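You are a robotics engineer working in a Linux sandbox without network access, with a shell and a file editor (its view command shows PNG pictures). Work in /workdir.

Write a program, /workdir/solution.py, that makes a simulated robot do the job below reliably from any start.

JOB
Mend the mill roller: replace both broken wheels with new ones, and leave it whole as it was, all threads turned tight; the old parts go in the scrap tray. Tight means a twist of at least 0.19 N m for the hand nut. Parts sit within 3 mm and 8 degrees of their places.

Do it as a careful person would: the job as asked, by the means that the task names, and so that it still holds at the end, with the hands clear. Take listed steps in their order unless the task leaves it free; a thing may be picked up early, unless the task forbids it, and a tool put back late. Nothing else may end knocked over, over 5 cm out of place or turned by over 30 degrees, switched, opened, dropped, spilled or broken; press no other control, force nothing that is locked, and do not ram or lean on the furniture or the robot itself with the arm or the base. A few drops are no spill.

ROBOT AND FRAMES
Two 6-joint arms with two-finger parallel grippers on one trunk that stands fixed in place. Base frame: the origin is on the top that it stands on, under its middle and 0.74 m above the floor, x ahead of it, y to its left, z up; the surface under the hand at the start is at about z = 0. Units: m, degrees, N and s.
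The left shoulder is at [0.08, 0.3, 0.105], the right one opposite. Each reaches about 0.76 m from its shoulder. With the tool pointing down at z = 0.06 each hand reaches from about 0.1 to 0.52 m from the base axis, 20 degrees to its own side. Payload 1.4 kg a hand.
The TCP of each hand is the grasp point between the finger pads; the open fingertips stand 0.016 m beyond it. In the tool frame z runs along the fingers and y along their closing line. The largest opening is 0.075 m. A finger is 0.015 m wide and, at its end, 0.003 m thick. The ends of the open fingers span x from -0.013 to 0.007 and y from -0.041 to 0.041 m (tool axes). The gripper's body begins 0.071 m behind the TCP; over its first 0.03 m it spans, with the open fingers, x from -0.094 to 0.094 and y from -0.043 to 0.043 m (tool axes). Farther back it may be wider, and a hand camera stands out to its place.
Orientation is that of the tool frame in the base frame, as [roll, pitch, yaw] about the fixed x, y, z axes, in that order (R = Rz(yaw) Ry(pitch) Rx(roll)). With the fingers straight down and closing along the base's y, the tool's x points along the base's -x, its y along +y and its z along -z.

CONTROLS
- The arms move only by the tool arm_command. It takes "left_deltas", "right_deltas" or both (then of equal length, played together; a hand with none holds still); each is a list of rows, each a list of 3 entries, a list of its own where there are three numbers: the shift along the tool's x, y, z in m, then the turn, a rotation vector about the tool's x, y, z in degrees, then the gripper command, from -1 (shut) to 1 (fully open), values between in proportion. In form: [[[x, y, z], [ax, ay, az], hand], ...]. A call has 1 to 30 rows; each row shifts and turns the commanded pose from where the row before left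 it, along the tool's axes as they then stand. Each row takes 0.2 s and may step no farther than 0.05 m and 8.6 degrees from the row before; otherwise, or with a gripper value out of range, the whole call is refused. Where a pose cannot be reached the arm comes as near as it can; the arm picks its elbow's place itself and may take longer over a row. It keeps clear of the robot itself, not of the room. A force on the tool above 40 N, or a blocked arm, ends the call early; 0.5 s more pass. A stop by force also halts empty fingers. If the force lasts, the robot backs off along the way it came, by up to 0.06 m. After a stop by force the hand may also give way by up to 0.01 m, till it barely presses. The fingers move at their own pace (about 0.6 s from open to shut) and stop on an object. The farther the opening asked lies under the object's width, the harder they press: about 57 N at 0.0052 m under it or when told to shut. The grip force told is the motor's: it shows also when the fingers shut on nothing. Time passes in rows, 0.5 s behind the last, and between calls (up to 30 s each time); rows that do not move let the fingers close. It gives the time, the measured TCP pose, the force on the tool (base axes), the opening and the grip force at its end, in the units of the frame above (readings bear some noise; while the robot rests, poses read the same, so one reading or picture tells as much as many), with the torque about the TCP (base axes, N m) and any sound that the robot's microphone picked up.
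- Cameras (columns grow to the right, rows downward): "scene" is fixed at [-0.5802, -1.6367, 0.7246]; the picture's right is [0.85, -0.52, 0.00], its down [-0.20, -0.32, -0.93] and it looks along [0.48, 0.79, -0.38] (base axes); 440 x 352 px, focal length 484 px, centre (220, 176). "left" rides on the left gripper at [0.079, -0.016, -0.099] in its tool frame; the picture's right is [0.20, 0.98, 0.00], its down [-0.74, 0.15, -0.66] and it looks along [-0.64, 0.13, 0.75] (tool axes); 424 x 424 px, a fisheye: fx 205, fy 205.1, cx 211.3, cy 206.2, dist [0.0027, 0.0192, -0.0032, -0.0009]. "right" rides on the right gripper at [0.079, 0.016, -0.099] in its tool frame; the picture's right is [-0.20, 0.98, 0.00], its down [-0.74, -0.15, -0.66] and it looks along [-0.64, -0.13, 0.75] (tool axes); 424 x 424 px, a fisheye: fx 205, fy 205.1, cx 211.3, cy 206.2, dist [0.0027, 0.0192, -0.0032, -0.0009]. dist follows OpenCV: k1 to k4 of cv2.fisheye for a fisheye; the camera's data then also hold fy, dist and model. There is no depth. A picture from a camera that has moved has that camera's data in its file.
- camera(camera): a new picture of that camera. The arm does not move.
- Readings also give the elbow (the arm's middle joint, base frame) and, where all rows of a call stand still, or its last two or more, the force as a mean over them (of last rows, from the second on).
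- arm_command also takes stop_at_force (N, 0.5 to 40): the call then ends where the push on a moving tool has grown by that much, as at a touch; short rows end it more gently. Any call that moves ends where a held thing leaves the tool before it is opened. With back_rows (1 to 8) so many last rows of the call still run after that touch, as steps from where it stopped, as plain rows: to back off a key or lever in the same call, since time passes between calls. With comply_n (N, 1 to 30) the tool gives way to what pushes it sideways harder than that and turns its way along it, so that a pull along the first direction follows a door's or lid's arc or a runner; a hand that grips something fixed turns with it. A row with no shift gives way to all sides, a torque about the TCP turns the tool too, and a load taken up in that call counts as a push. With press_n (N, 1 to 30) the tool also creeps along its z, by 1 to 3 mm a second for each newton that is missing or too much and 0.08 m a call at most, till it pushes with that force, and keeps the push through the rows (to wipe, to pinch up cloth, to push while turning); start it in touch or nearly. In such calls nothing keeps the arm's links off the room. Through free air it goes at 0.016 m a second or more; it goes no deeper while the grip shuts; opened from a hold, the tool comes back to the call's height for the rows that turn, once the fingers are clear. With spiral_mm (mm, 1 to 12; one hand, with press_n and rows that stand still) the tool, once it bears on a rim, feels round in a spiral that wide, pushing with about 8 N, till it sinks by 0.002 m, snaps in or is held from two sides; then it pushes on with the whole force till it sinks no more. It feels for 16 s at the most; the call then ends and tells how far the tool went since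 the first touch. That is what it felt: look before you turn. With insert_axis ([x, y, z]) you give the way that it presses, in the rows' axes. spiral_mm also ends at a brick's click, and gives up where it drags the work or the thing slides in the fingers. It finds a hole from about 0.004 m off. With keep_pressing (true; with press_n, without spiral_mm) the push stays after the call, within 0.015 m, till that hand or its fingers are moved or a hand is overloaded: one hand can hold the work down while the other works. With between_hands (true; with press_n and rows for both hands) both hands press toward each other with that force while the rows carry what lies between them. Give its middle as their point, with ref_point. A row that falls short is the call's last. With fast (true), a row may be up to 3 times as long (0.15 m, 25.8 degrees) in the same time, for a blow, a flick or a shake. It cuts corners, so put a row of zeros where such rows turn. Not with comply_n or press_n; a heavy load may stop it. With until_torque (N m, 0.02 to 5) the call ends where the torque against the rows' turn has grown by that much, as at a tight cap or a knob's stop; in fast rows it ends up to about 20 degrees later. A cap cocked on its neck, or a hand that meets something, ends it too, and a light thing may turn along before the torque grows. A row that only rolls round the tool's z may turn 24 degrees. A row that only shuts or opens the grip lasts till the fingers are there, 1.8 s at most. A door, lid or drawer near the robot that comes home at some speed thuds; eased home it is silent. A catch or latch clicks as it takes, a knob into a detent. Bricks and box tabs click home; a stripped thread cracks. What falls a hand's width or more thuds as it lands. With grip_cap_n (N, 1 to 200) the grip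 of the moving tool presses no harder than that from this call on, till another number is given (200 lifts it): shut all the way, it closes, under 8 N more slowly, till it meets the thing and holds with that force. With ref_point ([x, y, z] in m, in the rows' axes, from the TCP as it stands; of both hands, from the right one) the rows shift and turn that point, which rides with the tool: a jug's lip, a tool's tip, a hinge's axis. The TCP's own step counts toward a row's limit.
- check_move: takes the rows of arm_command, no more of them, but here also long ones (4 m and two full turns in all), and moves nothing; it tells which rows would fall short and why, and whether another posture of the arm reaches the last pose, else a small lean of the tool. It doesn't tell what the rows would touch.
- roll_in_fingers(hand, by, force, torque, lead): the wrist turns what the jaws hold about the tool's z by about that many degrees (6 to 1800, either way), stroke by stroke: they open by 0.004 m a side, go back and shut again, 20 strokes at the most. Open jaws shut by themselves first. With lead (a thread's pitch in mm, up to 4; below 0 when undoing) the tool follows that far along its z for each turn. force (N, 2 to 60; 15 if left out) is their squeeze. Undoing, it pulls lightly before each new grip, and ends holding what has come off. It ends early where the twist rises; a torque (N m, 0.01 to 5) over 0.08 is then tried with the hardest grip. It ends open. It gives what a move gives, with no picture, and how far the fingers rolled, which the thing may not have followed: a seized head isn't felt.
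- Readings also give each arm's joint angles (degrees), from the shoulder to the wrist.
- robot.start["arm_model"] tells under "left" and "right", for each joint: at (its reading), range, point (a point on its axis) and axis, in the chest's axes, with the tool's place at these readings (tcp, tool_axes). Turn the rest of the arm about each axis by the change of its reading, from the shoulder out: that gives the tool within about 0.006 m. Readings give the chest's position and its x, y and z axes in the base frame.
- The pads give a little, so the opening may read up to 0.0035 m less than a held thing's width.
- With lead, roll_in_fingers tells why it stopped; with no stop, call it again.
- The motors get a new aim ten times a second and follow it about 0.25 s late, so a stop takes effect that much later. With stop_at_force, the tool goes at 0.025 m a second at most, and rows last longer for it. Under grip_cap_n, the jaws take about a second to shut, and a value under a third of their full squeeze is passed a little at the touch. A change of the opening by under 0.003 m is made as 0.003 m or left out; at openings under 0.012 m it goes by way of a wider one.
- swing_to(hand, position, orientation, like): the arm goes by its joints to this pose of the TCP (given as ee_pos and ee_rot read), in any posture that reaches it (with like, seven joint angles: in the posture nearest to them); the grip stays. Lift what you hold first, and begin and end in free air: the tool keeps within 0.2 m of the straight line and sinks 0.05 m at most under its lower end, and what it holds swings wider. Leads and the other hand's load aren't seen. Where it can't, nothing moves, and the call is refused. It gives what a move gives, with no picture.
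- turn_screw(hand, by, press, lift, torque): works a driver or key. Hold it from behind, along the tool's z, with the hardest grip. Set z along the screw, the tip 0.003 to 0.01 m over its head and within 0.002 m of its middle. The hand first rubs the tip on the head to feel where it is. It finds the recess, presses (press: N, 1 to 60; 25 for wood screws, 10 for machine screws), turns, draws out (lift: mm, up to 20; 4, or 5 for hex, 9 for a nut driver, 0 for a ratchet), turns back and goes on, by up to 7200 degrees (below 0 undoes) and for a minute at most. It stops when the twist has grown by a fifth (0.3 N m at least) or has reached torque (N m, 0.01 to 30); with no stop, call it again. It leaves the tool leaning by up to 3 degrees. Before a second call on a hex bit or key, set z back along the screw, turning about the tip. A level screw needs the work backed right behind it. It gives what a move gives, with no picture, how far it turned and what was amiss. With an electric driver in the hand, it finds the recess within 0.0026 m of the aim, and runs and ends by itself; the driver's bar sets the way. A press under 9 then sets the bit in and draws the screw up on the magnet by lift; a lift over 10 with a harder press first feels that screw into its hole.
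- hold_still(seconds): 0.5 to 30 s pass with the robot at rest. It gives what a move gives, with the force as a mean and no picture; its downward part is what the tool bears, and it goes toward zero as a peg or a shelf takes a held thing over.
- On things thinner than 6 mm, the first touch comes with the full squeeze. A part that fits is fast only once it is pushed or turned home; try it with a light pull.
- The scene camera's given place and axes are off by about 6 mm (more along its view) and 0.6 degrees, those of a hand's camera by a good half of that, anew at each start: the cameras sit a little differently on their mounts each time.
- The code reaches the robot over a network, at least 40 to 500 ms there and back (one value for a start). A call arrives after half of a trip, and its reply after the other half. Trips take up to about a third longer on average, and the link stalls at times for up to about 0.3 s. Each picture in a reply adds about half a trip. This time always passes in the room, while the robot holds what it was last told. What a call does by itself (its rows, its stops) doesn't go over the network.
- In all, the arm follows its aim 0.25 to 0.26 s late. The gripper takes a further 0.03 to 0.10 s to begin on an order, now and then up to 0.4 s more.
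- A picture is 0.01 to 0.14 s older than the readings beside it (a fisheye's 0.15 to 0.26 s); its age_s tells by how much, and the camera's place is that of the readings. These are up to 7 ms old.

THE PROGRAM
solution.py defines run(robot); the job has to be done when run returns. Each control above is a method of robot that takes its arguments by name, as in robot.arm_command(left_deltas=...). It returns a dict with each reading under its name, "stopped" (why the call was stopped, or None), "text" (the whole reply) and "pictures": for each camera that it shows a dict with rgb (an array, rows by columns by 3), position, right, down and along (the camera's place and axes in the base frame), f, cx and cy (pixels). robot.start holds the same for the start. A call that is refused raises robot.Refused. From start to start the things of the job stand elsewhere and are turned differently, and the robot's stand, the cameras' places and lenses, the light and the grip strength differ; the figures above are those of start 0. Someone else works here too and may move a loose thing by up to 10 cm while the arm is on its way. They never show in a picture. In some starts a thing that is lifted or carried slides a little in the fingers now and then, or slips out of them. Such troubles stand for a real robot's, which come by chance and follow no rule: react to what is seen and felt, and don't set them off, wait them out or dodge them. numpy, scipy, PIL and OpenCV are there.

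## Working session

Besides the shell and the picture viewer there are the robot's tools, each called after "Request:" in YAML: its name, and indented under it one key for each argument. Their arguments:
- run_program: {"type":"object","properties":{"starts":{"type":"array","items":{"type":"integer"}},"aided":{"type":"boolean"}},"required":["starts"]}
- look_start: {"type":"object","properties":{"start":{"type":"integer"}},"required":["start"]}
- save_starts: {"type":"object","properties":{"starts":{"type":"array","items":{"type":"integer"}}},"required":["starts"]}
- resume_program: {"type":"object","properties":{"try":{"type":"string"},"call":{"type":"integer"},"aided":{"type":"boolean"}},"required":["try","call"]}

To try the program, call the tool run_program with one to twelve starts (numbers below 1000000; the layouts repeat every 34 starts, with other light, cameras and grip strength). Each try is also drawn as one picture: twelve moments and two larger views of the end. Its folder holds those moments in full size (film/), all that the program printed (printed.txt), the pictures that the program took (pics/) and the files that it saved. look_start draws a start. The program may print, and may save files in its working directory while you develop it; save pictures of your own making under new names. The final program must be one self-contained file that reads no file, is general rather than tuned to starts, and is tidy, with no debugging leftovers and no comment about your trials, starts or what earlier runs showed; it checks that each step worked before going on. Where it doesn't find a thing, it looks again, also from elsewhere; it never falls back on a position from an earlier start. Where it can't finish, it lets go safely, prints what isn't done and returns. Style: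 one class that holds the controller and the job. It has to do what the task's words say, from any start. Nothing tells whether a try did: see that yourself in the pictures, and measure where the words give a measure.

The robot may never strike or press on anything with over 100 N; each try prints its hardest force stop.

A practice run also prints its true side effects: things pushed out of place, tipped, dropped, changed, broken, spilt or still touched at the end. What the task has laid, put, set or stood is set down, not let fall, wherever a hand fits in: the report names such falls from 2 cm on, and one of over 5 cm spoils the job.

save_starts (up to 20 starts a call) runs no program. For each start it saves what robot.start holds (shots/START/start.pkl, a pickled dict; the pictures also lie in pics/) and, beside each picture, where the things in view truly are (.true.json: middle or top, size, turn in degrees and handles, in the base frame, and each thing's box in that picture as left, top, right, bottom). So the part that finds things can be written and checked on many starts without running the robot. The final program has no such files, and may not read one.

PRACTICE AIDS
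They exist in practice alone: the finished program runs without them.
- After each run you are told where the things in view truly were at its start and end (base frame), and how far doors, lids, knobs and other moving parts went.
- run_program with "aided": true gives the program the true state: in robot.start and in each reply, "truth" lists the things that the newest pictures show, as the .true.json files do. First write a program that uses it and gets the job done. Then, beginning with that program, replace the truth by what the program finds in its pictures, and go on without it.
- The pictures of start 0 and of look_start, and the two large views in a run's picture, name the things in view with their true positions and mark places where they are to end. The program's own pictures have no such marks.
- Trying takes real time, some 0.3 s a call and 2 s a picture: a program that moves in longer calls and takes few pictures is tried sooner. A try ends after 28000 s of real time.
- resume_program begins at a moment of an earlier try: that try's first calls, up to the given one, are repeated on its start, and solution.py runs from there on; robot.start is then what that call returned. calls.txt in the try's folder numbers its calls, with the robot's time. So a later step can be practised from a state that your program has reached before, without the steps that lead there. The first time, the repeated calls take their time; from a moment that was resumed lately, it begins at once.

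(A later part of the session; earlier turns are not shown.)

```bash
cd /workdir && ls && md5sum solution.py && cat runs/069_start34002/printed.txt && ls runs/069_start34002/pics | tail -70
```

```text
__pycache__
dev
keep
mk.sh
pics
runs
shots
solution.py
src
src_v10
src_v11
src_v12
src_v4
src_v5
src_v6
src_v7
src_v8
src_v9
start0
summ.py
d3ba2d4c0d7a3e54cd9ca0b0cc1c16d6  solution.py
Trying again: the gear slipped out of the fingers
Trying again: the hand nut slipped out of the fingers
Trying again: the hand nut is not where it was
Trying again: the hand nut is not where it was
Trying again: the hand nut is not where it was
Trying again: the hand nut is not where it was
Trying again: the hand nut is not where it was
Trying again: the hand nut is not where it was
Trying again: the hand nut is not where it was
Trying again: the hand nut is not where it was
Trying again: the hand nut is not where it was
Trying again: the hand nut is not where it was
Trying again: the hand nut is not where it was
Not done: put on the hand nut.
783_left.json
783_left.png
785_left.json
785_left.png
788_left.json
788_left.png
792_left.json
792_left.png
794_left.json
794_left.png
796_left.json
796_left.png
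798_left.json
798_left.png
800_left.json
800_left.png
802_left.json
802_left.png
804_left.json
804_left.png
806_left.json
806_left.png
809_left.json
809_left.png
812_left.json
812_left.png
814_left.json
814_left.png
816_left.json
816_left.png
818_left.json
818_left.png
821_left.json
821_left.png
823_left.json
823_left.png
826_left.json
826_left.png
830_left.json
830_left.png
832_left.json
832_left.png
834_left.json
834_left.png
836_left.json
836_left.png
838_left.json
838_left.png
840_left.json
840_left.png
842_left.json
842_left.png
844_left.json
844_left.png
847_left.json
847_left.png
850_left.json
850_left.png
852_left.json
852_left.png
854_left.json
854_left.png
856_left.json
856_left.png
859_left.json
859_left.png
861_left.json
861_left.png
864_left.json
864_left.png
```

```bash
cd /workdir && wc -l src/* && cat src/f_seeing.py
```

```text
  200 src/a_geometry.py
  212 src/b_edges.py
  186 src/c_models.py
  182 src/cc_colours.py
   67 src/cd_calibration.py
  172 src/d_space.py
  250 src/e_motion.py
  175 src/f_seeing.py
  475 src/g_job.py
 1919 total

    # ------------------------------------------------------------ seeing

    def look(self):
        picture = self.robot.camera(camera=self.hand)["pictures"][self.hand]
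        q = joint_angles(self.hand, compose(camera_pose(picture), invert(self.arm.mount)))
        view = SimpleNamespace(hand=self.hand, q=q, mount=self.arm.mount, gap=float(self.read("finger_gap")),
                               rgb=np.asarray(picture["rgb"], np.uint8), dist=np.array(picture["dist"]),
                               centre=np.array([picture["cx"], picture["cy"]]),
                               focal=np.array([picture["f"], picture["fy"]]))
        view.camera, view.usable = true_camera(view, self.arm.error), open_mask(view, self.arm.error)
        return view

    def look_from(self, pose):
        self.move(pose, rest=2)
        return self.look()

    def note(self, view):
        """Enters a picture in the chart, except where the roller, the robot or a held part hides the table."""
        hiders = [(self.roller[0], 0.034, 0, ROLLER_TOP), (np.zeros(2), 0.055, 0, 0.11),
                  (np.array([-0.03, 0]), 0.05, 0, 0.3),
                  *((FOOT[hand], 0.055, 0, 0.16 if hand == self.hand else 0.3) for hand in HANDS)]
        if self.held:
            foot, kind = compose(self.tool(), self.held.hold)[0], self.held.kind
            hiders.append((foot, kind.radius + 0.004, foot[2] - 0.003, foot[2] + kind.height + 0.003))
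        note_view(self.chart, view, self.wood, hiders)
        update_distances(self.chart, self.covered(self.flat_blocks()))
        return view

    def covered(self, blocks):
        return block_distances(self.chart.cells.reshape(-1, 3), blocks).reshape(self.chart.seen.shape) < 0

    def raise_arms(self):
        """Straight up first and with shut fingers: a hand may start close beside something tall."""
        for self.hand in HANDS:
            position = self.tool()[0]
            direction, radius = azimuth(self.hand, position), np.linalg.norm((position - FOOT[self.hand])[:2])
            self.fingers(0.015)
            self.move(*(self.perch(direction, radius, height, lean=0) for height in (0.18, 0.24, 0.3)), rest=1)
            self.move(self.perch(direction, 0.18, 0.3))
            self.fingers(FULL_GAP)
        return True

    def stow(self):
        self.move(self.perch(azimuth(self.hand, self.tool()[0]), 0.2, 0.32),
                  self.perch(-45 * INWARD[self.hand], 0.28, 0.32))

    def find_roller(self):
        """Looks round with both hands for the hand nut, and calibrates the nearer arm above it."""
        for direction, radius, height in ((30, 0.17, 0.245), (65, 0.14, 0.245), (0, 0.14, 0.245), (100, 0.18, 0.245),
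                                          (45, 0.28, 0.26), (-45, 0.2, 0.3)):
            for hand in HANDS[::-1]:
                self.hand = hand
                view = self.look_from(self.perch(direction * INWARD[hand], radius, height))
                for place, _ in seated_nuts(view, self.arm.error):
                    working, self.hand = sorted(HANDS, key=lambda side: np.linalg.norm(place - FOOT[side]))
                    if np.linalg.norm((place - FOOT[working])[:2]) < 0.42:
                        self.stow()
                        self.hand = working
                        if self.calibrate(place):
                            return True
        raise RuntimeError("the roller was not found")

    def calibrate(self, place):
        direction, radius = azimuth(self.hand, place), np.linalg.norm((place - FOOT[self.hand])[:2])
        self.move(self.perch(direction, max(radius, 0.14), 0.245))
        views = [self.look_from(self.perch(direction + aside, max(radius + farther, NEAREST), height, roll, lean))
                 for aside, farther, height, roll, lean in (
                     (0, 0, 0.225, 0, 17), (0, 0, 0.225, 45, 19), (0, 0, 0.225, 70, 22), (0, 0.03, 0.225, 0, 15),
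                     (0, 0, 0.225, -45, 19), (0, 0, 0.225, -70, 22), (-25, -0.06, 0.225, 0, 27),
                     (0, -0.05, 0.25, 0, 35), (25, -0.06, 0.225, 0, 27))]
        found = calibration([views[index] for index in (0, 1, 4, 3, 2, 5, 6, 7, 8)])
        if found is None:
            return False
        self.arm.error, self.roller, nut = found
        for part in self.parts[:len(PILE)]:
            part.pose = nut if part.kind is HAND_NUT else levelled(self.roller, part.seat)
        self.wood, self.chart = wood_colour(views, self.arm.error), new_chart(FOOT[self.hand])
        for view in views:
            view.camera, view.usable = true_camera(view, self.arm.error), open_mask(view, self.arm.error)
            self.note(view)
        return True

    def survey(self, radius, offset):
        """Looks over the table within reach, from the robot's middle outward, and then behind the roller."""
        directions = [INWARD[self.hand] * (angle + offset) for angle in (110, 75, 40, 5, -30, -65)]
        views = [view for view in (self.look_over(direction, radius) for direction in directions) if view]
        if views and self.hopper is None:
            self.hopper = hopper_pose(views, self.wood, FOOT[self.hand])
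        self.look_over(azimuth(self.hand, self.roller[0]), np.linalg.norm(self.roller[0] - FOOT[self.hand]) + 0.13)

    def look_over(self, direction, radius):
        """Charts the table from so far out, or from nearer in if something big stands there; None without room."""
        for reach in (*np.arange(radius, NEAREST, -0.02), NEAREST):
            pose = self.perch(direction, reach, 0.235)
            if chart_value(self.chart, self.chart.open, pose[0]) > 0.04:
                break
        if self.risk(pose, self.blocks()) >= 8:
            return None
        self.travel(pose)
        view = self.note(self.look())
        self.tray = tray_pose(self.chart) or self.tray
        return view

    def sightings(self, part, ignored=()):
        """Places before and beside the arm that look like this part and that no other part accounts for."""
        others = [other.pose[0] for other in self.parts if other.kind.colour is part.kind.colour
                  and other.pose is not None and other is not part and other is not self.held]
        return [place for place in patches(self.chart, part.kind, self.covered(self.flat_blocks()))
                if np.linalg.norm(place - FOOT[self.hand]) < 0.62
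                and -85 < INWARD[self.hand] * azimuth(self.hand, place) < 140
                and all(np.linalg.norm((place - other)[:2]) > 0.035 for other in [*others, *ignored])]

    def find(self, part):
        """Finds where a part lies, unless that is known: near its last place, else by looking round."""
        if part.pose is not None:
            return
        self.fingers(FULL_GAP)
        last = part.last_place
        if last is not None:
            if np.linalg.norm(last - self.roller[0]) < 0.16:
                part.pose, part.exact = self.seen_on_shaft(part), True
                if part.pose is not None:
                    return
            self.look_over(azimuth(self.hand, last), np.clip(np.linalg.norm(last - FOOT[self.hand]) - 0.08, 0.16, 0.36))
        for attempt, survey in enumerate((*SURVEYS, None)):
            places = self.sightings(part, self.mirages if attempt < 2 else ())
            near = [place for place in places if last is None or np.linalg.norm(place - last) < 0.15]
            if near or places and attempt > 0:
                part.pose, part.exact = level_pose((near or places)[0], 0, PLATE[2]), False
                part.kind = FALLEN_WHEEL if part.kind is OLD_WHEEL else part.kind
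                return
            if survey:
                self.survey(*survey)
        raise RuntimeError(f"a {part.kind.name} was not found")

    def examine(self, view, outline, poses, shifts, swing, spread, alike=(0,)):
        """The exact pose of a part that lies within these shifts and this swing of one of the poses, or None."""
        fit = best_fit(view, outline, poses, shifts, swing, spread, alike)
        return fit.pose if fit.share > 0.5 and fit.good > 20 else None

    def locate(self, view, kind, poses, span, swing, spread=(3, 3, 3, 1, 1, 3)):
        """The exact pose of a part that lies near one of these poses, or None."""
        shifts = grid(around(span, 1.2 * MM), around(span, 1.2 * MM), [0])
        return self.examine(view, kind.outline, poses, shifts, swing, spread, alike_turns(kind))

    def locate_anew(self, view, part):
        """The exact pose of a loose part whose place is known only roughly, or None; it may have fallen over."""
        places = [place for place in self.sightings(part) if np.linalg.norm(place - part.pose[0]) < 0.04]
        pose = level_pose((places or part.pose)[0])
        if part.kind.colour is is_blue:
            part.kind, pose = nut_posture(view, self.wood, pose[0])
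        elif part.upright.upturned and part.last_place is not None:
            part.kind, pose = disc_posture(view, part.upright, resting_poses(part.kind, pose, self.roller))
        poses = resting_poses(part.kind, levelled(pose, 0.0), self.roller)
        return self.locate(view, part.kind, poses, 0.015, 6 if part.kind.tilt else part.kind.period / 2)

    def seen_hold(self, part):
        """How a picture shows the part to sit in the fingers, where it may have slid along the pads, or None."""
        shifts = grid(around(7 * MM, 1.2 * MM), [0], around(7 * MM, 1.2 * MM)) @ part.hold[1]
        poses = [shifted(compose(self.tool(), part.hold), -drop * UP) for drop in (0, 0.45 * part.kind.height)]
        pose = self.examine(self.look(), part.kind.close_outline, poses, shifts, 6, (2, 2, 2, 2, 2, 3))
        return pose and compose(invert(self.tool()), pose)

    def seen_on_shaft(self, part):
        """The pose in which the part is seen on the shaft, on its seat or caught higher up, or None."""
        radius = np.linalg.norm(self.roller[0] - FOOT[self.hand])
        self.travel(self.perch(azimuth(self.hand, self.roller[0]), radius, 0.21))
        view, kind, seat = self.look(), part.kind, levelled(self.roller, part.seat)
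        shifts = MM * grid(around(3, 1.5), around(3, 1.5), np.arange(0, (STUD_TOP - part.seat) / MM + 1, 2))
        fit = best_fit(view, kind.close_outline, [seat], shifts, kind.period / 2, (2, 2, 2, 2, 2, 3), alike_turns(kind))
        off_seat = kind is HAND_NUT or fit.pose[0][2] > part.seat + 0.011
        if off_seat and fit.share > 0.45 and shows_on_shaft(view, self.wood, kind, fit.pose):
            return levelled(fit.pose)
        return seat if kind is not HAND_NUT and shows_on_shaft(view, self.wood, kind, seat) else None
```

```bash
cd /workdir && cat src/g_job.py
```

```text
    # ------------------------------------------------------------ taking and putting

    def shaft_lift(self, height):
        """How far a part has to stay level on its way from this height off the shaft."""
        return max(ENTRY - height, 0.02)

    def grasps(self, kind, pose, blocks, lift):
        """The strain of each way (heading, lean) to hold a part at this pose, the easiest first."""
        return sorted((cost + self.strain(grasp(kind, pose, *way), blocks, kind.opening, lift), *way)
                      for cost, *way in ways_to_hold(kind, pose, azimuth(self.hand, pose[0])))

    def mountings(self, part, hold):
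        """The strain of each tool pose that seats a part which is held like this, the easiest first."""
        blocks, gap = self.blocks([self.roller, part]), part.kind.opening
        tools = [compose(level_pose(self.roller[0], yaw_of(self.roller) + quarter, part.seat), invert(hold))
                 for quarter in range(0, 360, 15 if part.kind is HAND_NUT else 90)]
        lift = self.shaft_lift(part.seat)
        return sorted(((self.strain(tool, blocks, gap, lift), tool) for tool in tools), key=lambda pair: pair[0])

    def best_grasp(self, part, to_mount):
        """The heading and lean that suit both the part's place and, if it can be, the roller."""
        mounted = self.is_mounted(part)
        blocks = self.blocks([part, self.roller] if mounted else [part])
        lift = self.shaft_lift(part.pose[0][2]) if mounted else LIFT
        best = (math.inf,)
        for strain, heading, lean in self.grasps(part.kind, part.pose, blocks, lift):
            if strain >= best[0]:
                break
            if to_mount:
                hold = compose(invert(grasp(part.kind, part.pose, heading, lean)), part.pose)
                strain += min(self.mountings(part, hold)[0][0], REGRASP)
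            best = min(best, (strain, heading, lean))
        if best[0] >= 1000:
            self.lose(part, "can't be reached")
        return best[1:]

    def seize(self, part, pose, lift):
        """Goes down to this grasp from above it, shuts the fingers on the part and lifts it."""
        kind = part.kind
        aim = shifted(pose, 0.0045 * UP) if kind.on_ledge else pose
        self.move(aim, stride=0.012, rest=1)
        self.settle(aim)
        if apart(self.tool(), aim)[0] > 0.004:
            self.barred.append(aim)
        else:
            if kind.on_ledge:
                self.fingers(kind.width + kind.slack + 0.003)
                self.press(2, rows=5)
                part.pose = shifted(part.pose, np.clip((self.tool()[0] - pose[0])[2], -0.004, 0.004) * UP)
            if abs(self.fingers(0, GRIP_FORCE) - kind.width) < kind.slack:
                self.take(part)
            else:
                self.fingers(kind.opening)
        self.rise(pose, lift, stride=0.012, rest=1)
        if not self.held:
            self.lose(part, "was missed by the fingers")

    def take(self, part):
        """Notes how a part sits in the shut fingers, which have drawn it to their middle."""
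        position, axes = compose(invert(self.tool()), part.pose)
        self.held, part.hold = part, (position * [1, 0, 1], axes)

    def take_off(self, part, to_mount):
        """Draws the topmost part off the shaft."""
        lift = HOVER - part.pose[0][2]
        pose = grasp(part.kind, part.pose, *self.best_grasp(part, to_mount))
        above = self.eased(shifted(pose, lift * UP))
        self.fingers(part.kind.opening)
        self.travel(above, rest=1)
        self.settle(above, MM)
        self.seize(part, pose, lift)

    def pick(self, part, to_mount):
        """Takes a loose part, aiming by a picture from above it and another from close by."""
        self.fingers(part.kind.opening)
        for height in (LIFT, LIFT / 2):
            way = self.best_grasp(part, to_mount and part.exact and not part.kind.tilt)
            self.travel(shifted(grasp(part.kind, part.pose, *way), height * UP))
            view = self.note(self.look())
            pose = self.locate(view, part.kind, [part.pose], 0.006, 6) if part.exact else None
            if height == LIFT and (pose is None or pose[0][2] < -0.006):
                pose = self.locate_anew(view, part)
                self.fingers(part.kind.opening)
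            if pose is None:
                self.lose(part, "is not where it was")
            part.pose, part.exact = levelled(pose) if pose[1][2, 2] > 0.99 else pose, True
        self.seize(part, grasp(part.kind, part.pose, *way), LIFT)
        if part.kind.tilt and abs(way[1]) > 30:
            part.kind, part.hold = tipped(part.kind, part.hold, way[1])

    def take_up(self, part, to_mount):
        if not self.is_mounted(part):
            self.pick(part, to_mount)
        elif part.kind is HAND_NUT:
            self.unscrew(part)
        else:
            self.take_off(part, to_mount)

    def let_go(self, height):
        """Opens the fingers round a part that stands at this height."""
        part, self.held = self.held, None
        part.pose, part.exact = levelled(compose(self.tool(), part.hold), height), not part.kind.tilt
        part.kind = part.upright if part.kind.tilt else part.kind
        self.fingers(float(self.read("finger_gap")) + 0.014)

    def easiest_tool(self, place):
        """The strain and tool pose of the easiest way to stand the held part at this place.

        A fallen nut is laid across the arm's reach, where the wrist can lean far to take it again.
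        """
        kind, hold, blocks = self.held.kind, self.held.hold, self.blocks()
        usual = azimuth(self.hand, place) - heading_of(compose(level_pose(place), invert(hold)))
        options, fallen_nut = [], kind.tilt and kind.colour is is_blue
        for roll in (-85, 85) if fallen_nut else around(90, 15):
            pose = place, about_z(usual + roll)
            tool = compose(pose, invert(hold))
            strain = self.strain(tool, blocks, kind.opening, LIFT)
            if fallen_nut:
                strain += self.grasps(kind, pose, blocks, LIFT)[0][0]
            elif kind.tilt:
                strain += self.risk(shifted(tool, pose[1] @ ROLL_OVER), blocks, kind.opening)
            options.append((strain, tool))
        return min(options, key=lambda option: option[0])

    def roll_over(self):
        """Lays a disc that stands on its edge flat on the table; it pivots between the lightly shut fingers."""
        self.fingers(0, PIVOT_FORCE)
        way = ROLL_OVER[0] * compose(self.tool(), self.held.hold)[1][:, 0]
        self.press(6, poses=[shifted(self.tool(), share * way) for share in np.linspace(0, 1, 16)])

    def set_down(self, tool, floor):
        self.move(shifted(tool, 0.009 * UP), stride=0.015, rest=1)
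        self.settle(shifted(tool, 0.009 * UP), 2 * MM, 1)
        self.press(4)
        if self.held.kind.tilt == 90 and self.held.upright.upturned:
            self.roll_over()
        self.let_go(floor)
        self.rise(self.tool(), 0.05)

    def is_free(self, place):
        others = [part.pose[0] for part in self.parts if part.pose is not None and part is not self.held]
        return (chart_value(self.chart, self.chart.bare, place) > self.held.kind.radius + 0.018
                and all(np.linalg.norm((place - other)[:2]) > 0.085 for other in others))

    def remoteness(self, place):
        """Grows as a place lies far from the roller or from easy reach, or near the table's edge."""
        radius = np.linalg.norm(place - FOOT[self.hand])
        aside = azimuth(self.hand, place) - azimuth(self.hand, self.roller[0])
        return ((radius - 0.27) / 0.06) ** 2 + (aside / 50) ** 2 + edge_risk(place)

    def park(self):
        """Stands the held part on a bare piece of the table; a hand that leans far stays before the arm."""
        fan = grid(around(100 if self.held.kind.tilt else 130, 5), np.arange(0.18, 0.46, 0.02))
        places = [FOOT[self.hand] + about_z(direction) @ [radius, 0, 0] for direction, radius in fan]
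        for _ in range(6):
            best = (math.inf,)
            for place in sorted(places, key=self.remoteness):
                cost = self.remoteness(place)
                if cost < best[0] and self.is_free(place):
                    strain, tool = self.easiest_tool(place)
                    crowding = max(0, 1 - chart_value(self.chart, self.chart.bare, place) / 0.07) * 4
                    best = min(best, (cost + 2 * strain + crowding, place, tool), key=lambda option: option[0])
            if best[0] >= 1000:
                self.survey(0.2, 15)
                continue
            _, place, tool = best
            self.travel(shifted(tool, LIFT * UP))
            self.note(self.look())
            if self.is_free(place):
                return self.set_down(tool, 0.0)
        raise RuntimeError("there is no room on the table")

    def scrap(self):
        """Lays the held wheel in the empty half of the tray."""
        for survey in SURVEYS:
            if self.tray is not None:
                halves = [self.tray[0] + side * 0.035 * self.tray[1][:, 0] + TRAY_FLOOR * UP for side in (-1, 1)]
                options = [(*self.easiest_tool(place), place) for place in halves if self.is_tray_floor(place)]
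                if options:
                    _, tool, place = min(options, key=lambda option: option[0])
                    self.travel(shifted(tool, LIFT * UP))
                    self.note(self.look())
                    if self.is_tray_floor(place):
                        return self.set_down(tool, TRAY_FLOOR)
            self.survey(*survey)
        raise RuntimeError("no room in the scrap tray was found")

    def is_tray_floor(self, place):
        points = place + np.concatenate([ring(radius, 16)[0] for radius in (0.012, 0.02, 0.03)])
        return is_red(chart_value(self.chart, self.chart.tint, points)).mean() > 0.8

    def is_in_tray(self, part):
        return self.tray is not None and (np.abs(compose(invert(self.tray), part.pose)[0][:2]) < TRAY[:2]).all()

    def hover_over_shaft(self, part, doubted):
        """Holds the part over the shaft; False if it has to be taken anew.

        The hold as it was taken is truer than its picture, unless that differs much or the hold is doubted.
        A part that can't be made out in the fingers is taken anew once, and then put on by feel.
        """
        for _ in range(3):
            strain, seated = self.mountings(part, part.hold)[0]
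            if strain >= REGRASP:
                return False
            self.travel(self.eased(shifted(seated, (HOVER - part.seat) * UP)))
            hold = self.seen_hold(part)
            if hold is None:
                part.times_unseen += 1
                return part.times_unseen > 1
            distance, angle = apart(hold, part.hold)
            if distance < 0.0035 and angle < 6 and not doubted:
                return True
            part.hold, doubted = hold, False
        return False

    def height_of(self, part):
        return compose(self.tool(), part.hold)[0][2]

    def slide_on(self, part):
        """Slides the held part down the shaft to its seat; False if it has to be taken anew."""
        for twist in (0, 3, -3):
            if not self.hover_over_shaft(part, twist != 0):
                return False
            seated = swung(self.mountings(part, part.hold)[0][1], self.roller[0], twist)
            self.settle(shifted(seated, (HOVER - 0.006 - part.seat) * UP), 0.8 * MM)
            over_square = shifted(seated, (ENTRY - part.seat) * UP)
            self.move(over_square, stride=0.008, rest=1)
            self.settle(over_square, tries=2)
            self.press(6, rows=10)
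            if self.height_of(part) > SHAFT_TOP - 0.005:
                self.press(8, rows=4, spiral_mm=3)
            if self.height_of(part) < SHAFT_TOP - 0.005:
                if self.height_of(part) > part.seat + 0.008:
                    self.send(self.steps([shifted(seated, 0.005 * UP)], 0.005) + [STILL], stop_at_force=15)
                self.press(6)
                if self.height_of(part) < part.seat + 0.003:
                    self.let_go(part.seat)
                    part.pose = levelled(self.roller, part.seat)
                    self.rise(self.tool(), HOVER - part.seat, stride=0.02)
                    return True
            self.rise(self.tool(), HOVER - self.height_of(part), stride=0.012)
        return False

    # ------------------------------------------------------------ the hand nut

    def free_swing(self, tool, rise):
        """The widest range of headings through which this tool pose can be swung round the shaft."""
        blocks = self.blocks([self.roller])
        headings = azimuth(self.hand, self.roller[0]) + around(85, 2.5)
        poses = [swung(tool, self.roller[0], heading - heading_of(tool)) for heading in headings]
        free = [max(self.risk(shifted(pose, lift * UP), blocks, NUT_OPENING) for lift in (0, rise)) < 4
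                for pose in poses]
        return max((headings[run][[0, -1]] for run in ndimage.find_objects(ndimage.label(free)[0])),
                   key=np.ptp, default=headings[[0, 0]])

    def nut_range(self):
        """The lean and the headings between which the hand can best turn the nut."""
        options = []
        for lean in LEANS[LEANS.index(10):]:
            swings = [self.free_swing(grasp(HAND_NUT, level_pose(self.roller[0], 0, NUT_SEAT), heading, lean), 0.015)
                      for heading in (0, 36)]
            low, high = max(swing[0] for swing in swings), min(swing[1] for swing in swings)
            options.append((high - low - 2 * abs(lean - 15), lean, low, high))
        _, lean, low, high = max(options)
        if high - low < 37:
            raise RuntimeError("there is no room to turn the hand nut")
        return lean, low, high

    def nut_grasp(self, nut, lean, near):
        """The grasp whose heading is nearest to this one; the nut is held along a lobe or against one."""
        return grasp(HAND_NUT, nut.pose, near + wrap(yaw_of(nut.pose) - near, 36), lean)

    def swing(self, angle, lead=0.0):
        """The poses of the tool on its way round the shaft, along a thread of this lead."""
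        return [shifted(swung(self.tool(), self.roller[0], part), part / 360 * lead * UP)
                for part in np.linspace(0, angle, 2 + int(abs(angle) / 7.2))[1:]]

    def sight_nut(self, nut):
        """Takes the nut's turn and height on its thread from a picture, and refines the shaft's place by it."""
        pose = self.locate(self.look(), HAND_NUT, [nut.pose], 0.0024, 18, (1, 1, 1.5, 0.5, 0.5, 5))
        if pose is not None:
            shift = 0.2 * (pose[0] - self.roller[0]) * [1, 1, 0]
            self.roller = shifted(self.roller, shift)
            for part in filter(self.is_mounted, self.parts):
                part.pose = shifted(part.pose, shift)
            nut.pose = level_pose(self.roller[0], yaw_of(pose), np.clip(pose[0][2], NUT_SEAT, STUD_TOP))

    def grip_nut(self, nut, lean, near):
        """Swings the open fingers round the nut to this heading or so, and shuts them on it."""
        aim = self.nut_grasp(nut, lean, near)
        self.move(*self.swing(self.turn_left(heading_of(aim)))[:-1], aim, rest=2)
        self.sight_nut(nut)
        self.settle(self.nut_grasp(nut, lean, heading_of(aim)), 1.2 * MM, 2)
        if abs(self.fingers(0, NUT_FORCE) - HAND_NUT.width) > 0.005:
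            self.leave_nut()
            self.lose(nut, "was missed by the fingers")

    def turn_nut(self, nut, angle, rest=0, **options):
        """Turns the gripped nut along its thread; tells why it was stopped, if so."""
        start = self.tool()
        stopped = self.send(self.steps(self.swing(angle, PITCH)) + [STILL] * rest, **options)
        turned = angle + wrap(heading_of(self.tool()) - heading_of(start) - angle)
        nut.pose = level_pose(self.roller[0], yaw_of(nut.pose) + turned, nut.pose[0][2] + turned / 360 * PITCH)
        return stopped

    def turn_left(self, heading):
        """The turn from the tool's heading to this one."""
        return wrap(heading - heading_of(self.tool()))

    def nut_is_free(self):
        """Pulls lightly at the gripped nut; if the thread holds, the hand comes back.

        If the first pull tells nothing, the wrist may be at its end, so the next ones may lean outward.
        """
        start, pulled = self.tool()[0][2], 0.0
        for pull in (0.005, 0.004, 0.004):
            aim = shifted(self.tool(), pull * UP)
            self.send(self.steps([self.eased(aim) if pulled else aim]) + [STILL] * 2)
            pulled += pull
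            risen, force = self.tool()[0][2] - start, -self.read("force")[2]
            if risen > 0.55 * pulled and force < 8:
                return True
            if risen < 0.65 * pulled and force > 8:
                break
        if risen > 0.005:
            return True
        self.move(shifted(self.tool(), -pulled * UP))
        return False

    def reach_nut(self, nut, lean):
        """Brings the open fingers down round the nut from above."""
        pose = self.nut_grasp(nut, lean, azimuth(self.hand, self.roller[0]))
        self.fingers(NUT_OPENING)
        if np.linalg.norm((self.tool()[0] - pose[0])[:2]) > 0.02:
            above = self.eased(shifted(pose, 0.035 * UP))
            self.travel(above)
            self.settle(above, MM)
            self.move(pose, stride=0.012)

    def leave_nut(self):
        self.fingers(NUT_OPENING)
        self.move(*self.swing(self.turn_left(azimuth(self.hand, self.roller[0]))))
        self.rise(self.tool(), 0.04, stride=0.015)

    def unscrew(self, nut):
        lean, low, high = self.nut_range()
        self.reach_nut(nut, lean)
        for _ in range(STROKES):
            self.grip_nut(nut, lean, low + 18)
            self.turn_nut(nut, self.turn_left(high), rest=1)
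            hold = compose(invert(self.tool()), nut.pose)
            if nut.pose[0][2] > NUT_SEAT + 0.005 and self.nut_is_free():
                nut.pose = compose(self.tool(), hold)
                self.take(nut)
                return self.rise(self.tool(), 0.015, stride=0.01)
            self.fingers(NUT_OPENING)
        raise RuntimeError("the hand nut does not come off")

    def start_thread(self, nut):
        """Sets the held nut on the stud and turns it until the thread holds it; it takes only when well centred."""
        for attempt, offset in enumerate([np.zeros(3), *ring(0.0015, 4)[0]]):
            if not self.hover_over_shaft(nut, attempt == 2):
                return False
            centre = self.roller[0] + offset
            level = compose(level_pose(centre, 0, STUD_TOP), invert(nut.hold))
            low, high = self.free_swing(level, 0.008)
            poses = [swung(level, centre, heading - heading_of(level))
                     for heading in np.linspace(high, low, 2 + int((high - low) / 20))]
            self.move(shifted(poses[0], 0.008 * UP), rest=1)
            self.settle(shifted(poses[0], 0.004 * UP))
            self.press(4)
            for pose in poses[1:]:
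                self.press(4, rows=2, poses=[shifted(pose, (self.tool()[0] - pose[0]) * UP)])
            nut.pose = level_pose(self.roller[0], yaw_of(compose(self.tool(), nut.hold)), STUD_TOP)
            if not self.nut_is_free():
                self.held = None
                return True
            self.rise(self.tool(), 0.004)
        return False

    def tighten(self, nut):
        """Runs the nut down its thread and turns it on until it takes well over the twist asked for."""
        lean, low, high = self.nut_range()
        self.reach_nut(nut, lean)
        running = [0.1]
        for _ in range(STROKES):
            self.grip_nut(nut, lean, high - 18)
            if not self.turn_nut(nut, self.turn_left(low), rest=1, until_torque=0.2):
                running.append(self.read("ft_torque")[2])
            elif nut.pose[0][2] < NUT_SEAT + 0.003:
                self.fingers(0)
                while self.turn_left(low) < -3:
                    self.turn_nut(nut, -3, rest=2)
                    if self.read("ft_torque")[2] > max(np.median(running), 0.1) + TIGHT:
                        return self.leave_nut()
            self.fingers(NUT_OPENING)
        raise RuntimeError("the hand nut does not get tight")

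    # ------------------------------------------------------------ the job

    def take_stock(self):
        """Looks over the table for the new wheels, the tray and whatever stands in the way."""
        self.survey(*SURVEYS[0])
        for part in self.parts:
            self.find(part)
        return True

    def remove(self, part):
        """Takes a part off the roller, and lays it in the tray or on the table."""
        broken = part.kind.colour is is_rusty
        if not self.held:
            self.find(part)
            if broken and self.is_in_tray(part):
                return True
            self.take_up(part, False)
        if broken:
            self.scrap()
            self.note(self.look())
            if self.is_tray_floor(part.pose[0]):
                self.lose(part, "is not in the tray")
        else:
            self.park()
        return True

    def mount(self, part):
        """Puts a part on the roller; if it had fallen over or doesn't go on, it is set down to be taken anew."""
        self.find(part)
        if not self.is_seated(part):
            if not self.held:
                self.take_up(part, True)
            if part.kind.tilt or not (self.start_thread if part.kind is HAND_NUT else self.slide_on)(part):
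                self.park()
                return False
        if part.kind is HAND_NUT:
            self.tighten(part)
        return True

    def withdraw(self):
        """Sets down what is still held, and takes the hand up and away from the work."""
        if self.held:
            self.park()
        self.fingers(FULL_GAP)
        if self.roller is not None:
            self.travel(self.perch(azimuth(self.hand, self.roller[0]), 0.18, 0.28))
        return True

    def persist(self, step):
        """Tries a step until it tells that it is done; False if it can't be done."""
        for _ in range(12):
            try:
                if step():
                    return True
            except (InterruptedError, self.robot.Refused) as trouble:
                print(f"Trying again: {trouble}")
            except RuntimeError as trouble:
                print(f"Giving up: {trouble}")
                break
        return False

    def mend(self):
        pile, new_wheels = self.parts[:len(PILE)], self.parts[len(PILE):]
        rebuilt = sorted([part for part in pile if part.kind is not OLD_WHEEL] + new_wheels, key=lambda part: part.seat)
        tasks = [("raise the arms", self.raise_arms), ("find the roller", self.find_roller),
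                 ("find the new wheels", self.take_stock),
                 *((f"take off the {part.kind.name}", partial(self.remove, part)) for part in pile),
                 *((f"put on the {part.kind.name}", partial(self.mount, part)) for part in rebuilt)]
        while tasks and self.persist(tasks[0][1]):
            del tasks[0]
        left = [name for name, _ in tasks] + ([] if self.persist(self.withdraw) else ["take the hand clear"])
        print(f"Not done: {', '.join(left)}." if left else "The roller is mended.")


def run(robot):
    RollerRepair(robot).mend()
```

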